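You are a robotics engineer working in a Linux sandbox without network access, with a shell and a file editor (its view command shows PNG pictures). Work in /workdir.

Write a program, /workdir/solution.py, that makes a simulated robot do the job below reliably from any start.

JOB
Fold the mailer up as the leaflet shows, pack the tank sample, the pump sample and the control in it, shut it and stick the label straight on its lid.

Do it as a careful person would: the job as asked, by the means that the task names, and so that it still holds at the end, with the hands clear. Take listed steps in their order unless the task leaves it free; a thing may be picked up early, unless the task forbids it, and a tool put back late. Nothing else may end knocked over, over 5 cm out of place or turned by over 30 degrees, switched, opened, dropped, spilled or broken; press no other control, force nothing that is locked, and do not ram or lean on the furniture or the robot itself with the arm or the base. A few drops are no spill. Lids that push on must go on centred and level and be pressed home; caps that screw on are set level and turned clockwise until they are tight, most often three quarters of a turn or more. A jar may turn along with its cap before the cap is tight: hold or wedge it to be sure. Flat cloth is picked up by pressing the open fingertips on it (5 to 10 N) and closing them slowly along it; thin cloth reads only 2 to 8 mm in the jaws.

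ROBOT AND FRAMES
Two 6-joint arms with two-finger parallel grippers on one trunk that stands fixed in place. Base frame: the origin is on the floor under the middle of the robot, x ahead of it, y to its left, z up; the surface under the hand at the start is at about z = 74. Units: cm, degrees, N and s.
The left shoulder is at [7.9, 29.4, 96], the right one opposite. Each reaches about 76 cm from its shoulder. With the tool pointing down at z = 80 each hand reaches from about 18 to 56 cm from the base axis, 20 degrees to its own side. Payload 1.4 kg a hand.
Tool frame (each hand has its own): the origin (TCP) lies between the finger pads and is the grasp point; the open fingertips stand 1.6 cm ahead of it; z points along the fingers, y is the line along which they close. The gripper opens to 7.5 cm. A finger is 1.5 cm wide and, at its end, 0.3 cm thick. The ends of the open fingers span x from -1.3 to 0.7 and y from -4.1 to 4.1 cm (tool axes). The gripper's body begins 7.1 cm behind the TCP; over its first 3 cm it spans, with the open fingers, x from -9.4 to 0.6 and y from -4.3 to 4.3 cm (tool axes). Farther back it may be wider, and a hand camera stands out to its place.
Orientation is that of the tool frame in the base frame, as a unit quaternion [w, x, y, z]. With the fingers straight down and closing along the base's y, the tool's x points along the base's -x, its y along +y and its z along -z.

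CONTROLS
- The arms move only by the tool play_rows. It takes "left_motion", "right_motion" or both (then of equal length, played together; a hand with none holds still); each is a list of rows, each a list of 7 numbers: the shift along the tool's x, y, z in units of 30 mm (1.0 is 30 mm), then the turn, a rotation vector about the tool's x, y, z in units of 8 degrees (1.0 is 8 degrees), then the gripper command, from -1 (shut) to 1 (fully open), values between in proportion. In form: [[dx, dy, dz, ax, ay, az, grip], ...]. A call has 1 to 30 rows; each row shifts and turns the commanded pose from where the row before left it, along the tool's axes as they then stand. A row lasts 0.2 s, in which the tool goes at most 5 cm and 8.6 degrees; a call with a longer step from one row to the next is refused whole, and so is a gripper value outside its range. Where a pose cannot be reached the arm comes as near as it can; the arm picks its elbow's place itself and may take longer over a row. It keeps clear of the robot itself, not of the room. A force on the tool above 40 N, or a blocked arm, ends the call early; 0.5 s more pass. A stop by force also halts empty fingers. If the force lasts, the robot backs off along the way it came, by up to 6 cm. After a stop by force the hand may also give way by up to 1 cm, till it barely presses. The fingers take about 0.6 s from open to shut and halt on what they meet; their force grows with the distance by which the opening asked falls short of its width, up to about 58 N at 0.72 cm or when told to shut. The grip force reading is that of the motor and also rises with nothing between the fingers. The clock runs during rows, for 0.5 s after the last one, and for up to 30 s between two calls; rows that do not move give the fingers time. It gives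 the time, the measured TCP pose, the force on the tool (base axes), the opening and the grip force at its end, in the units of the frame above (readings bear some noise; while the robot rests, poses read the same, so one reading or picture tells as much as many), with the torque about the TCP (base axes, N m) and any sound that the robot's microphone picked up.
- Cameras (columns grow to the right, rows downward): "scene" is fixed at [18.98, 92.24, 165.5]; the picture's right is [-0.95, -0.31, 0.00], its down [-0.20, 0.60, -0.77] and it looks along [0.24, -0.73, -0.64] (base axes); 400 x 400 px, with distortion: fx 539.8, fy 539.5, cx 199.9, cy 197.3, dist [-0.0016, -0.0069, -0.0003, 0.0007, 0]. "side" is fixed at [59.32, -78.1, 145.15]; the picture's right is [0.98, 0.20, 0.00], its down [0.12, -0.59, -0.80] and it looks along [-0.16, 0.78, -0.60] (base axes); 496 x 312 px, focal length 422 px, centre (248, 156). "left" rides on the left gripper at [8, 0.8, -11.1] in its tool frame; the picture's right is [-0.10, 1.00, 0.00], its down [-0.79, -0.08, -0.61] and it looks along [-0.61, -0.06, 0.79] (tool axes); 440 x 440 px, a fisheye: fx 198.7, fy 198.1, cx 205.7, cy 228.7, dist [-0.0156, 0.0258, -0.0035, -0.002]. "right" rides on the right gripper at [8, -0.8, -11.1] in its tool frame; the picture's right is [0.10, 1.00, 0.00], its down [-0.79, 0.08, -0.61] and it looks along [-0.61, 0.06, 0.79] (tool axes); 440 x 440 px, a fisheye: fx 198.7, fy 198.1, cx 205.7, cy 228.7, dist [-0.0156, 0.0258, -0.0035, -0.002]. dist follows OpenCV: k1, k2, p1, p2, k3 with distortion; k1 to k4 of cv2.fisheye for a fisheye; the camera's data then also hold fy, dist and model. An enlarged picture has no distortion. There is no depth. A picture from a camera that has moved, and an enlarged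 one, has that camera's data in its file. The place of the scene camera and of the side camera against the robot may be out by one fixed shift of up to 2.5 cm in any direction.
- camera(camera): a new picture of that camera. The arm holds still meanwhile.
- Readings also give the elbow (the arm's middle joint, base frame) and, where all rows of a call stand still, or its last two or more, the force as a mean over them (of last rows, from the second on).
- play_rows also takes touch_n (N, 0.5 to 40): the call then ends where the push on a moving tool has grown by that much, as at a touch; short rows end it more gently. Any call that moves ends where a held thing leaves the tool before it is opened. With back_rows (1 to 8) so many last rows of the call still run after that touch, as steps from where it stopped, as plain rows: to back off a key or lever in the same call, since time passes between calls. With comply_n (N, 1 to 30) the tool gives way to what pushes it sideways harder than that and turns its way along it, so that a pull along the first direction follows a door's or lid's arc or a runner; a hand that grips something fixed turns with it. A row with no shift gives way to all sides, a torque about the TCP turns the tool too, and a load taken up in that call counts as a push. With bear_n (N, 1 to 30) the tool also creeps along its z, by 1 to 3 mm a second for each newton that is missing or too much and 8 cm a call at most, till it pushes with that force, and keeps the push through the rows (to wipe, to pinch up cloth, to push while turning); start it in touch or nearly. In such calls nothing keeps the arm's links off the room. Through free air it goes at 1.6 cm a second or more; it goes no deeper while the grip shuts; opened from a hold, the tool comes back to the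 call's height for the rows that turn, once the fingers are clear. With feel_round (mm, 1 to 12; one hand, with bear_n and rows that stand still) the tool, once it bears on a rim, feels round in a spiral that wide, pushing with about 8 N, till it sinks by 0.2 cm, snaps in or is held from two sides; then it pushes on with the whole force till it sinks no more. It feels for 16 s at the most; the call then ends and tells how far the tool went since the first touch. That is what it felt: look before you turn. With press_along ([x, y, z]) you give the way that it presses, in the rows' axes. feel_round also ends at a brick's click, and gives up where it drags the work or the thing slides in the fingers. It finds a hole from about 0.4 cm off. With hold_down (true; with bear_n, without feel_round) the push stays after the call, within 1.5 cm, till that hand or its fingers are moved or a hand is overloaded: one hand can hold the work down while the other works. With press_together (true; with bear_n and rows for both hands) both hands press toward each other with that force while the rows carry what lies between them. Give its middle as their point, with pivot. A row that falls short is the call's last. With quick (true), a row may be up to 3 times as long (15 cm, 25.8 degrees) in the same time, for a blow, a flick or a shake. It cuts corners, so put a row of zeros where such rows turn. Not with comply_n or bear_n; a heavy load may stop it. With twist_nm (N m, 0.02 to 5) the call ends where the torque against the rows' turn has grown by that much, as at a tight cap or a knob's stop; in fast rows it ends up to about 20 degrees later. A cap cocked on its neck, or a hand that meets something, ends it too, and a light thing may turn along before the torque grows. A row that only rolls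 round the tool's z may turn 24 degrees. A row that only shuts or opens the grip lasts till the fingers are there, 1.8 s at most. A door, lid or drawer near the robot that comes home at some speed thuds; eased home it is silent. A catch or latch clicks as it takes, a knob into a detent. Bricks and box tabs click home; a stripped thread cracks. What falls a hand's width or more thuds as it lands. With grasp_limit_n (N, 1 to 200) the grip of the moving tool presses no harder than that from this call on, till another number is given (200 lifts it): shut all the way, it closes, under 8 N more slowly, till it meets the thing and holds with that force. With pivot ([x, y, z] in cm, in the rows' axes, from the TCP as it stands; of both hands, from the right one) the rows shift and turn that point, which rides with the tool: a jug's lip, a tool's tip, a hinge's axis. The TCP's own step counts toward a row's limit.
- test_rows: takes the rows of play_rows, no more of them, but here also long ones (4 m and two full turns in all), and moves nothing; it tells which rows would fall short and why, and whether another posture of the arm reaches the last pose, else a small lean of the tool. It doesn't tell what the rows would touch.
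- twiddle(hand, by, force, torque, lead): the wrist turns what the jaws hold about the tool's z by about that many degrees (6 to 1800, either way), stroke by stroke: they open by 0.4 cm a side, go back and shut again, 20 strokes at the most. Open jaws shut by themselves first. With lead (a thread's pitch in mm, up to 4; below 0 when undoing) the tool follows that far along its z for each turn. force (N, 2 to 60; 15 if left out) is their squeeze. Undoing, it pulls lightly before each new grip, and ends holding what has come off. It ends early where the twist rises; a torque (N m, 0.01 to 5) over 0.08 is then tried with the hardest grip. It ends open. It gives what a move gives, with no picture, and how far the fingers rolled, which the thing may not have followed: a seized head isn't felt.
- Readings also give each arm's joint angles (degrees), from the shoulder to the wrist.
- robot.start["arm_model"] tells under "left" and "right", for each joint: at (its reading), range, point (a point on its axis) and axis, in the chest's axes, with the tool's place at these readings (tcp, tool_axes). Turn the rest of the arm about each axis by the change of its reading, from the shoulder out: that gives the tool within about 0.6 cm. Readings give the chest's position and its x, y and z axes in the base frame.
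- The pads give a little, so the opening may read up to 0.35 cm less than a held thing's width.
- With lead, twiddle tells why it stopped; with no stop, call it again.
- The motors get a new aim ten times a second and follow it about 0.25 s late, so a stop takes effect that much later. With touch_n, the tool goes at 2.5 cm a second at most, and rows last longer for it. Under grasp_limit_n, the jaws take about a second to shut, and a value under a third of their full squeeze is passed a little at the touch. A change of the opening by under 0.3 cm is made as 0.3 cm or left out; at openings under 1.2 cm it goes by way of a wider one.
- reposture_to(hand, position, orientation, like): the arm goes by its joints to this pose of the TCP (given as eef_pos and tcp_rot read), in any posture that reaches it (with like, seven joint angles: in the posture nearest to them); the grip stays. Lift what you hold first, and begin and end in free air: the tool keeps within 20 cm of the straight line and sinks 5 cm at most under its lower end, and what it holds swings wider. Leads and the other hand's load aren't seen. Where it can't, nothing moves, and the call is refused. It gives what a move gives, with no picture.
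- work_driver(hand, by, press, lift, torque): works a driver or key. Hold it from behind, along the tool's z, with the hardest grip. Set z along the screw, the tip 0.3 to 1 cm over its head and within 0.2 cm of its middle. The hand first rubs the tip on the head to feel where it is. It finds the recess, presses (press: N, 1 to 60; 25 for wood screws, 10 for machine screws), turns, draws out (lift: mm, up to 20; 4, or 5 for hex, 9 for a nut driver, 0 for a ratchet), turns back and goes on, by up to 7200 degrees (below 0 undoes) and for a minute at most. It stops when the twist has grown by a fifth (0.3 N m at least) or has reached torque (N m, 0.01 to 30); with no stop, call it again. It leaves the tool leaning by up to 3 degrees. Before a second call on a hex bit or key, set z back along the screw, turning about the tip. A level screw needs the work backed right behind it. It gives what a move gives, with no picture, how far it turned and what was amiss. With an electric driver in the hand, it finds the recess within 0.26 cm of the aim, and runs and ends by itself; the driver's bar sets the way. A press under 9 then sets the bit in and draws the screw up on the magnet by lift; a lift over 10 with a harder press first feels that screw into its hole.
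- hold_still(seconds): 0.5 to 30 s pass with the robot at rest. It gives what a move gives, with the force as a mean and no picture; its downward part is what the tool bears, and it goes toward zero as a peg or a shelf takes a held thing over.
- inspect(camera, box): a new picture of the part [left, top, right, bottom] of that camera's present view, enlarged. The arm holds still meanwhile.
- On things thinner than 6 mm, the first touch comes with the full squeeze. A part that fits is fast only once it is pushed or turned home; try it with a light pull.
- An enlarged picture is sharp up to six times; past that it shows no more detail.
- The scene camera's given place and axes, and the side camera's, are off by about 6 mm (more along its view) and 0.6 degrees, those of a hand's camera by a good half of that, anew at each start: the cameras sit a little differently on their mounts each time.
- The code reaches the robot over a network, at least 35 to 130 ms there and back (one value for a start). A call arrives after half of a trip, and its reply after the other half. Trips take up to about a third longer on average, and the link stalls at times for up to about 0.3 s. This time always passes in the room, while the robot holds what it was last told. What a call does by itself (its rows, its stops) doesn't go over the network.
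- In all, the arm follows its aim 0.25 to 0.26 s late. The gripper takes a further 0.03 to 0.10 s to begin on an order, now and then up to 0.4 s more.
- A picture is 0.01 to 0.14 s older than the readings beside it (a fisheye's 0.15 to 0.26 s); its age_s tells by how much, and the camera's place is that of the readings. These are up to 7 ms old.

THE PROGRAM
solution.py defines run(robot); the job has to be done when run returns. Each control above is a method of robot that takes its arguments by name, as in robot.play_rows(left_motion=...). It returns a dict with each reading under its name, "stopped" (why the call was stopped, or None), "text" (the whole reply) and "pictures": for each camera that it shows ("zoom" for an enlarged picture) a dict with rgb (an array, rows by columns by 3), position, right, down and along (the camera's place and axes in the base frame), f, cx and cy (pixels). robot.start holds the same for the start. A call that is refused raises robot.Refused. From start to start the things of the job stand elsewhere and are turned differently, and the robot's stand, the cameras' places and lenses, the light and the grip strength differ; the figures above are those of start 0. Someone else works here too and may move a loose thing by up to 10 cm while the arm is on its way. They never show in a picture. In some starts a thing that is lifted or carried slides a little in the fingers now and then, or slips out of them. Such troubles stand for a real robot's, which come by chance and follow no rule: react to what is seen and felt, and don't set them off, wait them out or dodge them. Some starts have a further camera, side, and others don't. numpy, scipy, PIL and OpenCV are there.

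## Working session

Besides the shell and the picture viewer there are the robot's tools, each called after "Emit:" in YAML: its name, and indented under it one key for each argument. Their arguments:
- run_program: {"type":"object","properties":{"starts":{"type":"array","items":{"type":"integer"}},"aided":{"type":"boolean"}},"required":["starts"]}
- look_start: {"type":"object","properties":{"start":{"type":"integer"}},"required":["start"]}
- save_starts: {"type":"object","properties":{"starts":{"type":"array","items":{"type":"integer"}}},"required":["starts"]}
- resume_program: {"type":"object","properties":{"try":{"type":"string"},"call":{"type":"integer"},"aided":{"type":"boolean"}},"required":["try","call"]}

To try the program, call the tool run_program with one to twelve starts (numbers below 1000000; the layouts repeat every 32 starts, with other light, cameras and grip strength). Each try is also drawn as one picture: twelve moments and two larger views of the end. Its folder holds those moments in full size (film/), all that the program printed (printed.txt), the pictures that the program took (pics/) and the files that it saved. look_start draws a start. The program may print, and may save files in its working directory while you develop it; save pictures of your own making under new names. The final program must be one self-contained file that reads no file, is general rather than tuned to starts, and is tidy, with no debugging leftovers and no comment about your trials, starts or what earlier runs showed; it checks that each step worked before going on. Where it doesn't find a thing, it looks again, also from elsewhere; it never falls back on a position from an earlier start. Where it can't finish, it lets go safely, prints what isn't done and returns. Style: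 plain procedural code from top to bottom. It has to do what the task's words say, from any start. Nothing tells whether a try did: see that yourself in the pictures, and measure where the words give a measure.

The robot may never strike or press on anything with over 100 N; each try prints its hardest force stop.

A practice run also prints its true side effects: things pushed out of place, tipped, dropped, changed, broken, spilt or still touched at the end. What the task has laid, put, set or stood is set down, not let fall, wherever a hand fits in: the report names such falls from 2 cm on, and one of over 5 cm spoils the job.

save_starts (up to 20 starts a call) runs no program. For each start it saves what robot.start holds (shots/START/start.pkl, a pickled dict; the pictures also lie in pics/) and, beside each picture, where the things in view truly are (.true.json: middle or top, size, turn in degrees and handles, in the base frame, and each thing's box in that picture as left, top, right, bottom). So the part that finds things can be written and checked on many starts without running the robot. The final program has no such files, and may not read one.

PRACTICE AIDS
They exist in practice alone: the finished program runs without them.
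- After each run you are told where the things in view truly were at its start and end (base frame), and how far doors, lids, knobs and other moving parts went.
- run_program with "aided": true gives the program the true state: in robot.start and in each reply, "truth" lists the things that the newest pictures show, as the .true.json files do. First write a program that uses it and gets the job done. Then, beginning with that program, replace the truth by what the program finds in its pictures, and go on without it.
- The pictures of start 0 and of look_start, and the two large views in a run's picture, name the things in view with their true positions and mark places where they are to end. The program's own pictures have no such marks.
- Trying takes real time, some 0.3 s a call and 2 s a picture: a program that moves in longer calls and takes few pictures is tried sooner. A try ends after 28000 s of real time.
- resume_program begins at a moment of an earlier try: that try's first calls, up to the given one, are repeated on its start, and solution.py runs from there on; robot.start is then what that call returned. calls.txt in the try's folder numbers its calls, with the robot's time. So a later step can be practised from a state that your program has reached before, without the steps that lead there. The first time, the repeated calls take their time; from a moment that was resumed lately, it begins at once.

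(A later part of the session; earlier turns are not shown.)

```bash
cd /workdir; cat src/a_core.py src/b_cam.py
```

```text
"""Fold a roll-end mailer, pack three sample jars in it, shut it and label it."""
import re

import cv2
import numpy as np
from scipy.ndimage import map_coordinates
from scipy.optimize import least_squares
from scipy.spatial.transform import Rotation

HANDS = ('left', 'right')
SIDE = {'left': 1, 'right': -1}
OTHER = {'left': 'right', 'right': 'left'}
TABLE = 74.0
UP = np.array([0.0, 0.0, 1.0])
JOINTS = [0, 1, 3, 4, 5, 6]
STIFFNESS = np.array([80, 80, 80, 17, 12, 12])
OPEN, SHUT = 7.5, 0.08

# All that the program knows: readings, commanded poses, calibration and the mailer's state.
K = {}


class Trouble(Exception):
    """A step that cannot be finished."""


def need(condition, complaint):
    if not condition:
        raise Trouble(complaint)


# ---------------------------------------------------------------- geometry

def vec(*v):
    return np.array(v, float)


def unit(v):
    v = np.asarray(v, float)
    return v / np.linalg.norm(v)


def cross(a, b):
    return np.array([a[1] * b[2] - a[2] * b[1], a[2] * b[0] - a[0] * b[2], a[0] * b[1] - a[1] * b[0]])


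def turn(v):
    """Rotation matrix of a rotation vector."""
    return cv2.Rodrigues(np.asarray(v, float))[0]


def spin(axis, degrees):
    return turn(unit(axis) * np.radians(degrees))


def rotvec(R):
    v = vec(R[2, 1] - R[1, 2], R[0, 2] - R[2, 0], R[1, 0] - R[0, 1]) / 2
    s, c = np.linalg.norm(v), (np.trace(R) - 1) / 2
    if c < -0.9:
        return Rotation.from_matrix(R).as_rotvec()
    return v if s < 1e-9 else v * np.arctan2(s, c) / s


def angle_between(A, B):
    return np.degrees(np.linalg.norm(rotvec(A.T @ B)))


def wrap(degrees):
    return (degrees + 180) % 360 - 180


def sin(degrees):
    return np.sin(np.radians(degrees))


def cos(degrees):
    return np.cos(np.radians(degrees))


def tan(degrees):
    return np.tan(np.radians(degrees))


def lerp(a, b, count):
    return [tuple(np.add(a, np.subtract(b, a) * k / count)) for k in range(1, count + 1)]


def tool(fingers, camera_side):
    """Tool axes from the way the fingers point and the side that the hand camera is on."""
    z = unit(fingers)
    x = unit(np.asarray(camera_side, float) - z * np.dot(camera_side, z))
    return np.column_stack([x, cross(z, x), z])


# ---------------------------------------------------------------- arm model

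def read_arm(model, chest):
    u, _, v = np.linalg.svd(np.array(model['tool_axes']).T)
    return dict(at=np.radians(model['at'])[JOINTS], range=np.radians(model['range'])[JOINTS],
                point=np.array(model['point'])[JOINTS] + chest, axis=[unit(model['axis'][j]) for j in JOINTS],
                tcp=np.array(model['tcp']) + chest, axes=u @ v)


def forward(hand, q):
    """Nominal tool pose for joint angles, with each joint's point and axis."""
    arm = K['arm'][hand]
    R, t = np.eye(3), np.zeros(3)
    points, axes = np.empty((6, 3)), np.empty((6, 3))
    for j in range(6):
        p, a = arm['point'][j], arm['axis'][j]
        points[j], axes[j] = R @ p + t, R @ a
        Q = turn(a * (q[j] - arm['at'][j]))
        t = t + R @ (p - Q @ p)
        R = R @ Q
    return R @ arm['tcp'] + t, R @ arm['axes'], points, axes


def inverse(hand, p, R, q):
    """Joint angles for a nominal pose, and by how much (cm) they miss it."""
    limits = K['arm'][hand]['range']
    for _ in range(40):
        a, A, points, axes = forward(hand, q)
        error = np.r_[p - a, 15 * rotvec(R @ A.T)]
        if np.linalg.norm(error) < 0.02:
            break
        J = np.vstack([np.cross(axes, a - points).T, 15 * axes.T])
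        pull = J.T @ error
        J[:, (q <= limits[:, 0]) & (pull < 0) | (q >= limits[:, 1]) & (pull > 0)] = 0
        step = np.linalg.solve(J.T @ J + (0.3 + 8 * np.linalg.norm(error)) * np.eye(6), J.T @ error)
        new = np.clip(q + step * min(1, 0.4 / np.abs(step).max()), limits[:, 0], limits[:, 1])
        if np.abs(new - q).max() < 1e-4:
            break
        q = new
    return q, np.linalg.norm(error)


# An arm's error: joint offsets, shift and turn of its mount, give of the joints under their
# own weight, shift and turn of the hand camera. These are the values to expect and their spread.
ERROR_MEAN = np.r_[np.zeros(6), 0, 0, 0, 0, -0.018, 0, np.radians([0, 0.05, 0.1, 0.3, 0.15, 0]), np.zeros(6)]
ERROR_SPREAD = np.r_[np.radians([0.6, 0.9, 1.2, 4.5, 2.5, 2.5]), 1.2, 0.6, 0.4, 0.006, 0.012, 0.004,
                     np.radians([0.001, 0.05, 0.15, 0.2, 0.2, 0.001]), 0.35, 0.35, 0.4, 0.006, 0.006, 0.006]


def weight_torques(points, axes, p, R):
    masses = ((1.2, (points[1] + points[2]) / 2), (0.9, (points[2] + points[3]) / 2),
              (0.45, (points[3] + points[4]) / 2), (0.4, points[5]), (0.7, p + R @ vec(-4, 0, -10)))
    torques = np.zeros(6)
    for j in range(1, 6):
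        arm = sum(m * (c - points[j]) for m, c in masses[j - 1:])
        torques[j] = 0.0981 * (arm[0] * axes[j][1] - arm[1] * axes[j][0])
    return torques


def true_pose(hand, p, R, q, error=None):
    """Where the tool truly is when it reads (p, R) at joint angles q."""
    e = K['error'][hand] if error is None else error
    a, A, points, axes = forward(hand, q)
    b, B, _, _ = forward(hand, q + e[:6] + e[12:18] * weight_torques(points, axes, a, A))
    mount, foot = turn(e[9:12]), K['arm'][hand]['point'][0]
    return foot + e[6:9] + mount @ (b + p - a - foot), mount @ B @ A.T @ R


def reading_for(hand, p, R, q):
    """The reading at which the tool truly is at (p, R), with its joint angles and their miss."""
    a, A, _, _ = forward(hand, q)
    for _ in range(4):
        b, B = true_pose(hand, a, A, q)
        if np.linalg.norm(p - b) + 0.25 * angle_between(B, R) < 0.03:
            return a, A, q, 0.0
        a, A = a + p - b, R @ B.T @ A
        q, miss = inverse(hand, a, A, q)
    return a, A, q, miss


def reading(hand):
    r = K['last']
    w, x, y, z = r[hand + '_tcp_rot']
    return (np.array(r[hand + '_eef_pos'], float), Rotation.from_quat([x, y, z, w]).as_matrix(),
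            np.radians(r[hand + '_joint angles'])[JOINTS])


def where(hand):
    return true_pose(hand, *reading(hand))


def width(hand):
    return K['last'][hand + '_width']


def posture(hand, p, R):
    """Joint angles at which the tool truly is at a pose, and by how much they miss it."""
    foot, best = K['arm'][hand]['point'][0], (None, np.inf)
    wrist = p + R @ vec(-4.4, 0, -24) - foot
    for pitch, roll in ((90, 0), (45, 60), (45, -60)):
        start = np.radians([-SIDE[hand] * np.degrees(np.arctan2(wrist[1], wrist[0])), 35, 100, 30, pitch, roll])
        if best[1] > 5:
            best = min(best, reading_for(hand, p, R, start)[2:], key=lambda found: found[1])
    return best


def slack(hand, p, R):
    """Degrees that the joints have left at a pose; below 0 if it is out of reach."""
    q, miss = posture(hand, p, R)
    if miss > 0.1:
        return -10 * miss
    limits = K['arm'][hand]['range']
    room = np.degrees(np.minimum(q - limits[:, 0], limits[:, 1] - q))
    return (room - [0, 0, 12, 0, 8, 0]).min()


# ---------------------------------------------------------------- moving

def call(name, **arguments):
    reply = getattr(K['robot'], name)(**arguments)
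    if 't' in reply:
        K['last'] = {key: value for key, value in reply.items() if key != 'pictures'}
    K['clicks'] += sum('click' in line for line in reply['text'].split('\n') if line.startswith('heard'))
    return reply


def begin(robot):
    start = robot.start
    K.clear()
    K.update(robot=robot, last=start, clicks=0, command={}, goal={}, push={}, trim={},
             contact={hand: vec(0, 0, 1.6) for hand in HANDS}, opening={hand: OPEN for hand in HANDS},
             arm={hand: read_arm(start['arm_model'][hand], np.array(start['chest position'])) for hand in HANDS},
             error={hand: ERROR_MEAN.copy() for hand in HANDS}, sights=[], tips={},
             pose=None, folds={}, jars={}, label=None, holder=None, load=None, way_down=[], packed=[])
    K['cameras'] = {name: hand_view(name, picture) if name in HANDS else view_of(picture) for name, picture in start['pictures'].items()}
    K['fixed'] = {name: np.zeros(6) for name in K['cameras'] if name not in HANDS}
    for hand in HANDS:
        resume_from_reading(hand)


def resume_from_reading(hand):
    K['command'][hand] = reading(hand)
    K['goal'][hand] = where(hand)
    K['push'][hand], K['trim'][hand] = np.zeros(6), np.zeros(3)


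def give(hand, q, push):
    """The shift and turn by which the soft arm has to be sent beyond a pose to push there with a force and a moment."""
    p, R, points, axes = forward(hand, q)
    bend = (np.cross(axes, p + R @ K['contact'][hand] - points) @ push[:3] / 100 + axes @ push[3:]) / STIFFNESS
    return np.r_[bend @ np.cross(axes, p - points), bend @ axes]


def play(paths, speed=4.0, turning=8.0, rest=0, push=None, carrying=False, **options):
    """Move hands together through equally many true poses (p, R, opening or None); speeds are per row.

    A hand's push (N), one for all poses or one for each, is built up on the way and stays. Returns whether all poses were reached."""
    hands = list(paths)
    rows, marks = {hand: [] for hand in hands}, {hand: [] for hand in hands}
    goal, command, opening = dict(K['goal']), dict(K['command']), dict(K['opening'])
    pushed = dict(K['push'])
    pushes = {hand: (push or {}).get(hand, pushed[hand]) for hand in hands}

    def add_row(hand, p, R, force):
        a, A, q = command[hand]
        b, B, q, _ = reading_for(hand, p + K['trim'][hand], R, q)
        beyond = give(hand, q, force)
        shift, twist = A.T @ (b + beyond[:3] - a), np.degrees(rotvec(A.T @ turn(beyond[3:]) @ B))
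        part = min(1, 4.95 / max(np.linalg.norm(shift), 1e-6), 8.55 / max(np.linalg.norm(twist), 1e-6))
        command[hand] = a + A @ shift * part, A @ turn(np.radians(twist) * part), q
        grip = float(np.clip(opening[hand] / OPEN * 2 - 1, -1, 1))
        rows[hand].append([*(shift * part / 3).tolist(), *(twist * part / 8).tolist(), grip])
        marks[hand].append((command[hand], (p, R), opening[hand], force))

    for k, stops in enumerate(zip(*paths.values())):
        count, push = 1, {hand: np.r_[force[k] if isinstance(force, list) else force, np.zeros(6)][:6] for hand, force in pushes.items()}
        for hand, (p, R, _) in zip(hands, stops):
            count = max(count, np.linalg.norm(p - goal[hand][0]) / speed, angle_between(goal[hand][1], R) / turning,
                        np.linalg.norm(push[hand] - pushed[hand]) / 5)
        count = int(np.ceil(count - 1e-6))
        for hand, (p, R, wide) in zip(hands, stops):
            a, A = goal[hand]
            opening[hand] = opening[hand] if wide is None else wide
            for f in np.arange(1, count + 1) / count:
                K['trim'][hand] = K['trim'][hand] * np.exp(-np.linalg.norm(p - a) / count / 8)
                add_row(hand, a + (p - a) * f, A @ turn(rotvec(A.T @ R) * f), pushed[hand] + (push[hand] - pushed[hand]) * f)
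            goal[hand], pushed[hand] = (p, R), push[hand]
    for hand in hands:
        rows[hand] += [[0.0] * 6 + rows[hand][-1][6:]] * rest
        marks[hand] += marks[hand][-1:] * rest
    done, total = 0, len(rows[hands[0]])
    while done < total:
        reply = call('play_rows', **{hand + '_motion': rows[hand][done:done + 30] for hand in hands}, **options)
        cut = bool(reply['stopped']) or 'out of reach' in reply['text']
        folded_away = re.search(r'stopped in row (\d+).*held thing left', reply['text']) if not carrying else None
        done = min(done + (int(folded_away[1]) if folded_away else 30), total)
        for hand in hands:
            K['command'][hand], K['goal'][hand], K['opening'][hand], K['push'][hand] = marks[hand][done - 1]
            if cut and not folded_away:
                resume_from_reading(hand)
        for hand in HANDS if reply['stopped'] else hands if cut else ():
            realign(hand)
        if reply['stopped'] and not folded_away:
            raise Trouble(f"the {' and the '.join(hands)} hand was stopped ({reply['stopped']})")
        if cut and not folded_away:
            return False
    return True


def follow(hand, stops, push=None, **options):
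    return play({hand: stops}, push=None if push is None else {hand: push}, **options)


def move(hand, p, R=None, opening=None, **options):
    return follow(hand, [(p, K['goal'][hand][1] if R is None else R, opening)], **options)


def shift(hand, by, **options):
    return move(hand, K['goal'][hand][0] + by, **options)


def set_jaws(hand, opening, rest=2, **options):
    return move(hand, K['goal'][hand][0], None, opening, rest=rest, **options)


def realign(hand):
    """After a stop only the robot knows the commanded pose. Set it anew, with the hand in free air."""
    p, R, _ = K['command'][hand]
    x, y, z, w = Rotation.from_matrix(R).as_quat().tolist()
    try:
        call('reposture_to', hand=hand, position=p.tolist(), orientation=[w, x, y, z], like=K['last'][hand + '_joint angles'])
    except K['robot'].Refused:
        resume_from_reading(hand)


def fell_behind(hand):
    """The robot cuts a command short that would bring it too near itself. If it has, go on from where the free hand is."""
    (a, A, _), (b, B, _) = K['command'][hand], reading(hand)
    behind = not K['push'][hand].any() and (np.linalg.norm(a - b) > 1.0 or angle_between(A, B) > 2.0)
    if behind:
        resume_from_reading(hand)
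        realign(hand)
    return behind


def settle(hand):
    """Take out what the joints' friction has left between a free hand and its goal, for the moves nearby."""
    miss = K['goal'][hand][0] - where(hand)[0]
    if np.linalg.norm(miss) < 0.8:
        K['trim'][hand] = K['trim'][hand] + miss


def lag(hand):
    """The shift and turn from where a hand is to its goal."""
    (p, R), (a, A) = K['goal'][hand], where(hand)
    return np.r_[p - a, rotvec(R @ A.T)]


def needed_push(hand, most):
    """The push that would bring a loaded hand to its goal, up to a force."""
    soft = np.column_stack([give(hand, K['command'][hand][2], load) for load in np.eye(6)])
    scale = vec(1, 1, 1, 0.05, 0.05, 0.05)
    A = soft * scale / scale[:, None]
    push = K['push'][hand] + scale * np.linalg.solve(A.T @ A + 1e-4 * np.eye(6), A.T @ (lag(hand) / scale))
    return push * min(1, most / np.linalg.norm(push[:3]))


# ---------------------------------------------------------------- cameras

def view_of(picture):
    """A picture with its camera as a place and a matrix of the axes right, down and along."""
    u, _, v = np.linalg.svd(np.column_stack([picture['right'], picture['down'], picture['along']]))
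    return dict(rgb=picture['rgb'], p=np.array(picture['position'], float), R=u @ v,
                f=vec(picture['f'], picture.get('fy', picture['f'])), c=vec(picture['cx'], picture['cy']) - 0.5,
                fisheye=picture['dist'] if picture.get('model') == 'fisheye' else None)


def project(view, points):
    X = (np.atleast_2d(points) - view['p']) @ view['R']
    if view['fisheye'] is None:
        return X[:, :2] / np.maximum(X[:, 2:], 1e-3) * view['f'] + view['c']
    k = view['fisheye']
    r = np.hypot(X[:, 0], X[:, 1]) + 1e-9
    t = np.minimum(np.arctan2(r, X[:, 2]), 1.45)
    s = t * t
    return X[:, :2] * (t * (1 + s * (k[0] + s * (k[1] + s * (k[2] + s * k[3])))) / r)[:, None] * view['f'] + view['c']


def rays(view, pixels):
    m = (np.atleast_2d(pixels) - view['c']) / view['f']
    r = np.linalg.norm(m, axis=1) + 1e-9
    t = np.arctan(r)
    if view['fisheye'] is not None:
        k, t = view['fisheye'], r
        for _ in range(5):
            s = np.minimum(t * t, 2.1)
            t = r / (1 + s * (k[0] + s * (k[1] + s * (k[2] + s * k[3]))))
    return np.column_stack([m * (np.sin(t) / r)[:, None], np.cos(t)]) @ view['R'].T


def on_level(view, pixels, z):
    d = rays(view, pixels)
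    return view['p'] + d * ((z - view['p'][2]) / np.minimum(d[:, 2], -1e-3))[:, None]


def in_picture(view, pixels):
    h, w = view['rgb'].shape[:2]
    inside = (pixels[:, 0] > 3) & (pixels[:, 0] < w - 4) & (pixels[:, 1] > 3) & (pixels[:, 1] < h - 4)
    if view['fisheye'] is not None:
        inside &= np.linalg.norm((pixels - view['c']) / view['f'], axis=1) < 1.07
    return inside


def nudged(view, x):
    """The view with its camera shifted by x[:3] and turned by x[3:]."""
    return dict(view, p=view['p'] + x[:3], R=turn(x[3:]) @ view['R'])


def hand_view(hand, picture):
    """A hand camera's picture with the readings and the camera's given place in the tool frame."""
    view = view_of(picture)
    p, R, q = reading(hand)
    view.update(hand=hand, reading=(p, R, q), width=width(hand), mount=(R.T @ (view['p'] - p), R.T @ view['R']))
    return placed(view)


def placed(view, error=None):
    """A hand camera's view, put where the calibration says that the camera is."""
    e = K['error'][view['hand']] if error is None else error
    p, R = true_pose(view['hand'], *view['reading'], e)
    return dict(view, p=p + R @ (view['mount'][0] + e[18:21]), R=R @ turn(e[21:24]) @ view['mount'][1], tool=(p, R))


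def aim_of(camera):
    """A camera as it now stands, with an old picture."""
    view = K['cameras'][camera]
    return with_arms(placed(dict(view, reading=reading(camera))) if camera in HANDS else nudged(view, K['fixed'][camera]))


def look(camera, at=None, size=46.0):
    """A new view. A fixed camera's view can be enlarged to so many cm round a point."""
    if camera in HANDS:
        return with_arms(hand_view(camera, call('camera', camera=camera)['pictures'][camera]))
    whole, box = aim_of(camera), (0, 0, 0, 0)
    if at is not None:
        u, half = project(whole, at)[0], size / 2 * whole['f'][0] / np.linalg.norm(at - whole['p'])
        box = np.clip(np.r_[u - half, u + half], 0, np.tile(whole['rgb'].shape[1::-1], 2)).astype(int).tolist()
    if min(box[2] - box[0], box[3] - box[1]) > 20:
        picture = call('inspect', camera=camera, box=box)['pictures']['zoom']
    else:
        picture = call('camera', camera=camera)['pictures'][camera]
    return with_arms(nudged(view_of(picture), K['fixed'][camera]))


def with_arms(view):
    return dict(view, arms=np.vstack([arm_balls(hand, reading(hand)[2], width(hand), 1) for hand in HANDS]))


def share_shown(view, points):
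    """The share of some points that is in a view's picture and not behind an arm."""
    sights, balls, radii = points - view['p'], view['arms'][:, :3] - view['p'], view['arms'][:, 3]
    distances, ball_distances = np.linalg.norm(sights, axis=1)[:, None], np.linalg.norm(balls, axis=1)
    along = sights / distances @ balls.T
    behind = (ball_distances ** 2 - along ** 2 < radii ** 2) & (along > 0) & (along < distances) & (ball_distances > radii + 2)
    return (in_picture(view, project(view, points)) & ~behind.any(1)).mean()


def fixed_views(at=None, size=46.0):
    return [look(camera, at, size) for camera in K['fixed']]


def showing(points):
    """The cameras that show a good part of some points, each with its share. A hand that pushes is too bent to measure with."""
    cameras = list(K['fixed']) + [hand for hand in HANDS if not K['push'][hand].any() and hand != K['holder']]
    shares = {camera: share_shown(aim_of(camera), points) for camera in cameras}
    return {camera: share for camera, share in shares.items() if share > 0.25}


def views_of(points, margin=8.0):
    middle = (points.min(0) + points.max(0)) / 2
    return [look(camera, middle, 2 * np.linalg.norm(points - middle, axis=1).max() + margin) for camera in showing(points)]


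def blueness(rgb):
    f = rgb.astype(np.float32)
    return cv2.GaussianBlur(f[..., 2] - f[..., 0], (0, 0), 0.6)


def sample(image, pixels):
    return map_coordinates(image, [pixels[..., 1], pixels[..., 0]], order=1, mode='nearest')


def find_steps(image, pixels, normals, reach):
    """The strongest fall of the image along each normal: its place, its height and the value before it."""
    s = np.arange(-reach - 3, reach + 3.01, 0.5)
    profile = sample(image, pixels[:, None] + s[None, :, None] * normals[:, None])
    fall, s = (profile[:, :-4] - profile[:, 4:])[:, 4:-4], s[6:-6]
    k = np.clip(np.argmax(fall * (1 - 0.3 * (s / reach) ** 2), 1), 1, len(s) - 2)
    i = np.arange(len(pixels))
    a, b, c = fall[i, k - 1], fall[i, k], fall[i, k + 1]
    offset = s[k] + 0.25 * np.clip((a - c) / np.minimum(a - 2 * b + c, -1e-3), -1, 1)
    return pixels + offset[:, None] * normals, b, profile[i, k + 1]


def picture_normals(view, points, tangents, outward):
    """Pixels of edge points and the edges' normals in the picture, toward the side of `outward`."""
    u = project(view, points)
    t = project(view, points + 0.05 * tangents) - u
    n = np.column_stack([t[:, 1], -t[:, 0]]) / (np.linalg.norm(t, axis=1)[:, None] + 1e-9)
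    return u, n * np.where(((project(view, points + 0.05 * outward) - u) * n).sum(1) < 0, -1, 1)[:, None]


# ---------------------------------------------------------------- the flat blank and calibration

# Half of the blank's outline, in runs, in the mailer's frame: x across, y toward the lid.
OUTLINE = [[(1.0, -10.87), (8.53, -10.87)],
           [(8.53, -10.7), (10.67, -10.53), (13.2, -9.07), (13.2, -5.78)],
           [(13.4, -5.25), (14.69, -5.25)], [(14.69, -4.85), (20.88, -4.53), (20.88, -1.0)],
           [(20.88, 1.0), (20.88, 4.53), (14.69, 4.85)], [(14.69, 5.25), (13.4, 5.25)],
           [(13.2, 5.78), (13.2, 9.07), (10.67, 10.53), (9.2, 10.65)],
           [(8.9, 11.45), (9.95, 12.1), (11.0, 13.1), (11.9, 14.25), (12.6, 15.35), (12.6, 18.41), (7.77, 20.2)],
           [(7.27, 20.9), (7.27, 23.7), (7.1, 24.55), (6.62, 25.28), (5.9, 25.76), (5.07, 25.93), (0.0, 25.93)]]
CARD = 0.3


def blank_edges():
    points, normals = [], []
    for run_ in OUTLINE:
        for a, b in zip(np.array(run_[:-1]), np.array(run_[1:])):
            length = np.linalg.norm(b - a)
            d, count = (b - a) / length, max(1, int((length - 0.4) / 0.5))
            for f in (np.arange(count) + 0.5) / count:
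                p = a + d * (0.2 + f * (length - 0.4))
                points += [(s * p[0], p[1], CARD) for s in (1, -1)]
                normals += [(s * d[1], -d[0], 0) for s in (1, -1)]
    return np.array(points), np.array(normals)


def frame_of(pose):
    """Origin and axes of something that lies on the table at (x, y, degrees)."""
    return vec(pose[0], pose[1], TABLE), spin(UP, pose[2])


def beside(pose, x, y, yaw=0.0):
    """A pose shifted along its own axes and turned."""
    return pose + np.r_[spin(UP, pose[2])[:2, :2] @ (x, y), yaw]


def fit_camera_to_blank(view, pose, reaches, tilt=0.2):
    """Move the camera till the blank's outline fits: the view, the fit's weight matrix and the edge points used."""
    origin, axes = frame_of(pose)
    points, normals = blank_edges()
    points, normals = origin + points @ axes.T, normals @ axes.T
    blue, bright = blueness(view['rgb']), view['rgb'].max(2).astype(np.float32)
    x = np.zeros(6)
    for reach in reaches:
        u, n = picture_normals(nudged(view, x), points, np.cross(normals, UP), normals)
        found, fall, before = find_steps(blue, u, n, reach)
        good = (fall > np.maximum(10, 0.3 * before)) & (before > 15) & in_picture(view, found)
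        good &= sample(bright, found + 3 * n) > 0.5 * sample(bright, found - 2.5 * n)
        fit = least_squares(lambda x: np.r_[((project(nudged(view, x), points[good]) - found[good]) * n[good]).sum(1),
                                            x[:3] / 4, x[3:] / tilt], x, loss='cauchy', f_scale=max(0.4, reach / 5))
        x = fit.x
    count = int((np.abs(fit.fun[:-6]) < 0.7).sum())
    return nudged(view, x), fit.jac.T @ fit.jac / 0.6 ** 2, count if count > 0.8 * good.sum() else 0


# A finger's outline as its own camera sees it, from the pad's plane outward.
FINGER = np.array([[0.7, 2.6, -5.6], [0.62, 0.73, -1.25], [0.62, 0.2, 1.55], [0.62, 0, 1.6], [-0.55, 0, 1.6], [-2.9, 0, -1.2]])
FINGER_BIAS = vec(0, 0.07, 0.13)


def fingertip_shift(views):
    """By how much the camera's given place is off, judged at the open fingertips in several pictures."""
    points, tangents, outward = [], [], []
    for a, b, parts, side in ((0, 1, np.linspace(0.3, 0.9, 8), 1), (1, 2, np.linspace(0.15, 0.85, 8), 1),
                              (3, 4, np.linspace(0.35, 0.75, 3), -1), (4, 5, np.linspace(0.15, 0.9, 8), -1)):
        for f in parts:
            for s in (1, -1):
                points.append((FINGER[a] + (FINGER[b] - FINGER[a]) * f + vec(0, views[0]['width'] / 2, 0)) * (1, s, 1))
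                tangents.append(unit(FINGER[b] - FINGER[a]) * (1, s, 1))
                outward.append(vec(0, s * side, 0))
    points, tangents, outward = np.array(points), np.array(tangents), np.array(outward)
    view = dict(views[0], p=views[0]['mount'][0], R=views[0]['mount'][1])
    dark = -cv2.GaussianBlur(np.mean([v['rgb'].max(2) for v in views], 0).astype(np.float32), (0, 0), 0.6)
    x = np.zeros(6)
    for reach in (9, 6, 3, 2):
        u, n = picture_normals(nudged(view, x), points, tangents, outward)
        found, fall, _ = find_steps(dark, u, n, reach)
        good = fall > 10
        fit = least_squares(lambda x: np.r_[((project(nudged(view, x), points[good]) - found[good]) * n[good]).sum(1),
                                            x[:3] * 0.7, x[3:] * 50], x, loss='cauchy', f_scale=max(0.4, reach / 4))
        x = fit.x
    if (np.abs(fit.fun[:-6]) < 0.6).sum() < 0.6 * len(points):
        return None
    return x[:3] + cross(x[3:], vec(0, 0, 1.6) - view['p']) - FINGER_BIAS


def sight_blank(view, reaches):
    """Keep where a hand camera stands against the flat blank, for the calibration."""
    fitted, weight, count = fit_camera_to_blank(view, K['pose'], reaches)
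    if count < 70:
        return False
    origin, axes = frame_of(K['pose'])
    spread = np.linalg.inv(weight) + np.diag([0.08 ** 2] * 3 + [0.0025 ** 2] * 3)
    K['sights'].append(dict(view=dict(view, rgb=None), p=axes.T @ (fitted['p'] - origin), R=axes.T @ fitted['R'],
                            weight=np.linalg.cholesky(np.linalg.inv(spread)).T))
    return True


def calibrate():
    """Fit both arms' errors and the blank's pose to all sightings."""
    x = np.r_[np.concatenate([(K['error'][hand] - ERROR_MEAN) / ERROR_SPREAD for hand in HANDS]), K['pose']]

    def sight_misfit(x, sight):
        k = 24 * HANDS.index(sight['view']['hand'])
        view = placed(sight['view'], ERROR_MEAN + ERROR_SPREAD * x[k:k + 24])
        origin, axes = frame_of(x[48:])
        return sight['weight'] @ np.r_[origin + axes @ sight['p'] - view['p'], rotvec(axes @ sight['R'] @ view['R'].T)]

    for _ in range(3):
        rows, values = [np.eye(48, len(x))], [x[:48]]
        for k, hand in enumerate(HANDS):
            if K['tips'].get(hand) is not None:
                lever = vec(0, 0, 1.6) - K['cameras'][hand]['mount'][0]
                row = np.zeros((3, len(x)))
                row[:, 24 * k + 18:24 * k + 24] = np.hstack([np.eye(3), np.cross(np.eye(3), lever).T]) * ERROR_SPREAD[18:]
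                rows.append(row / 0.06)
                values.append((row @ x - K['tips'][hand]) / 0.06)
        for sight in K['sights']:
            k = 24 * HANDS.index(sight['view']['hand'])
            value, row = sight_misfit(x, sight), np.zeros((6, len(x)))
            for i in [*range(k, k + 24), 48, 49, 50]:
                row[:, i] = (sight_misfit(x + 1e-3 * np.eye(1, len(x), i)[0], sight) - value) / 1e-3
            sight['misfit'] = np.linalg.norm(value)
            trust = 1.0 if len(K['sights']) < 5 else min(1, (5 / max(sight['misfit'], 1e-6)) ** 0.5)
            rows.append(row * trust)
            values.append(value * trust)
        x = x - np.linalg.lstsq(np.vstack(rows), np.concatenate(values), rcond=None)[0]
    for k, hand in enumerate(HANDS):
        K['error'][hand] = ERROR_MEAN + ERROR_SPREAD * x[24 * k:24 * k + 24]
        K['goal'][hand] = true_pose(hand, *K['command'][hand])
    K['pose'] = x[48:]
```

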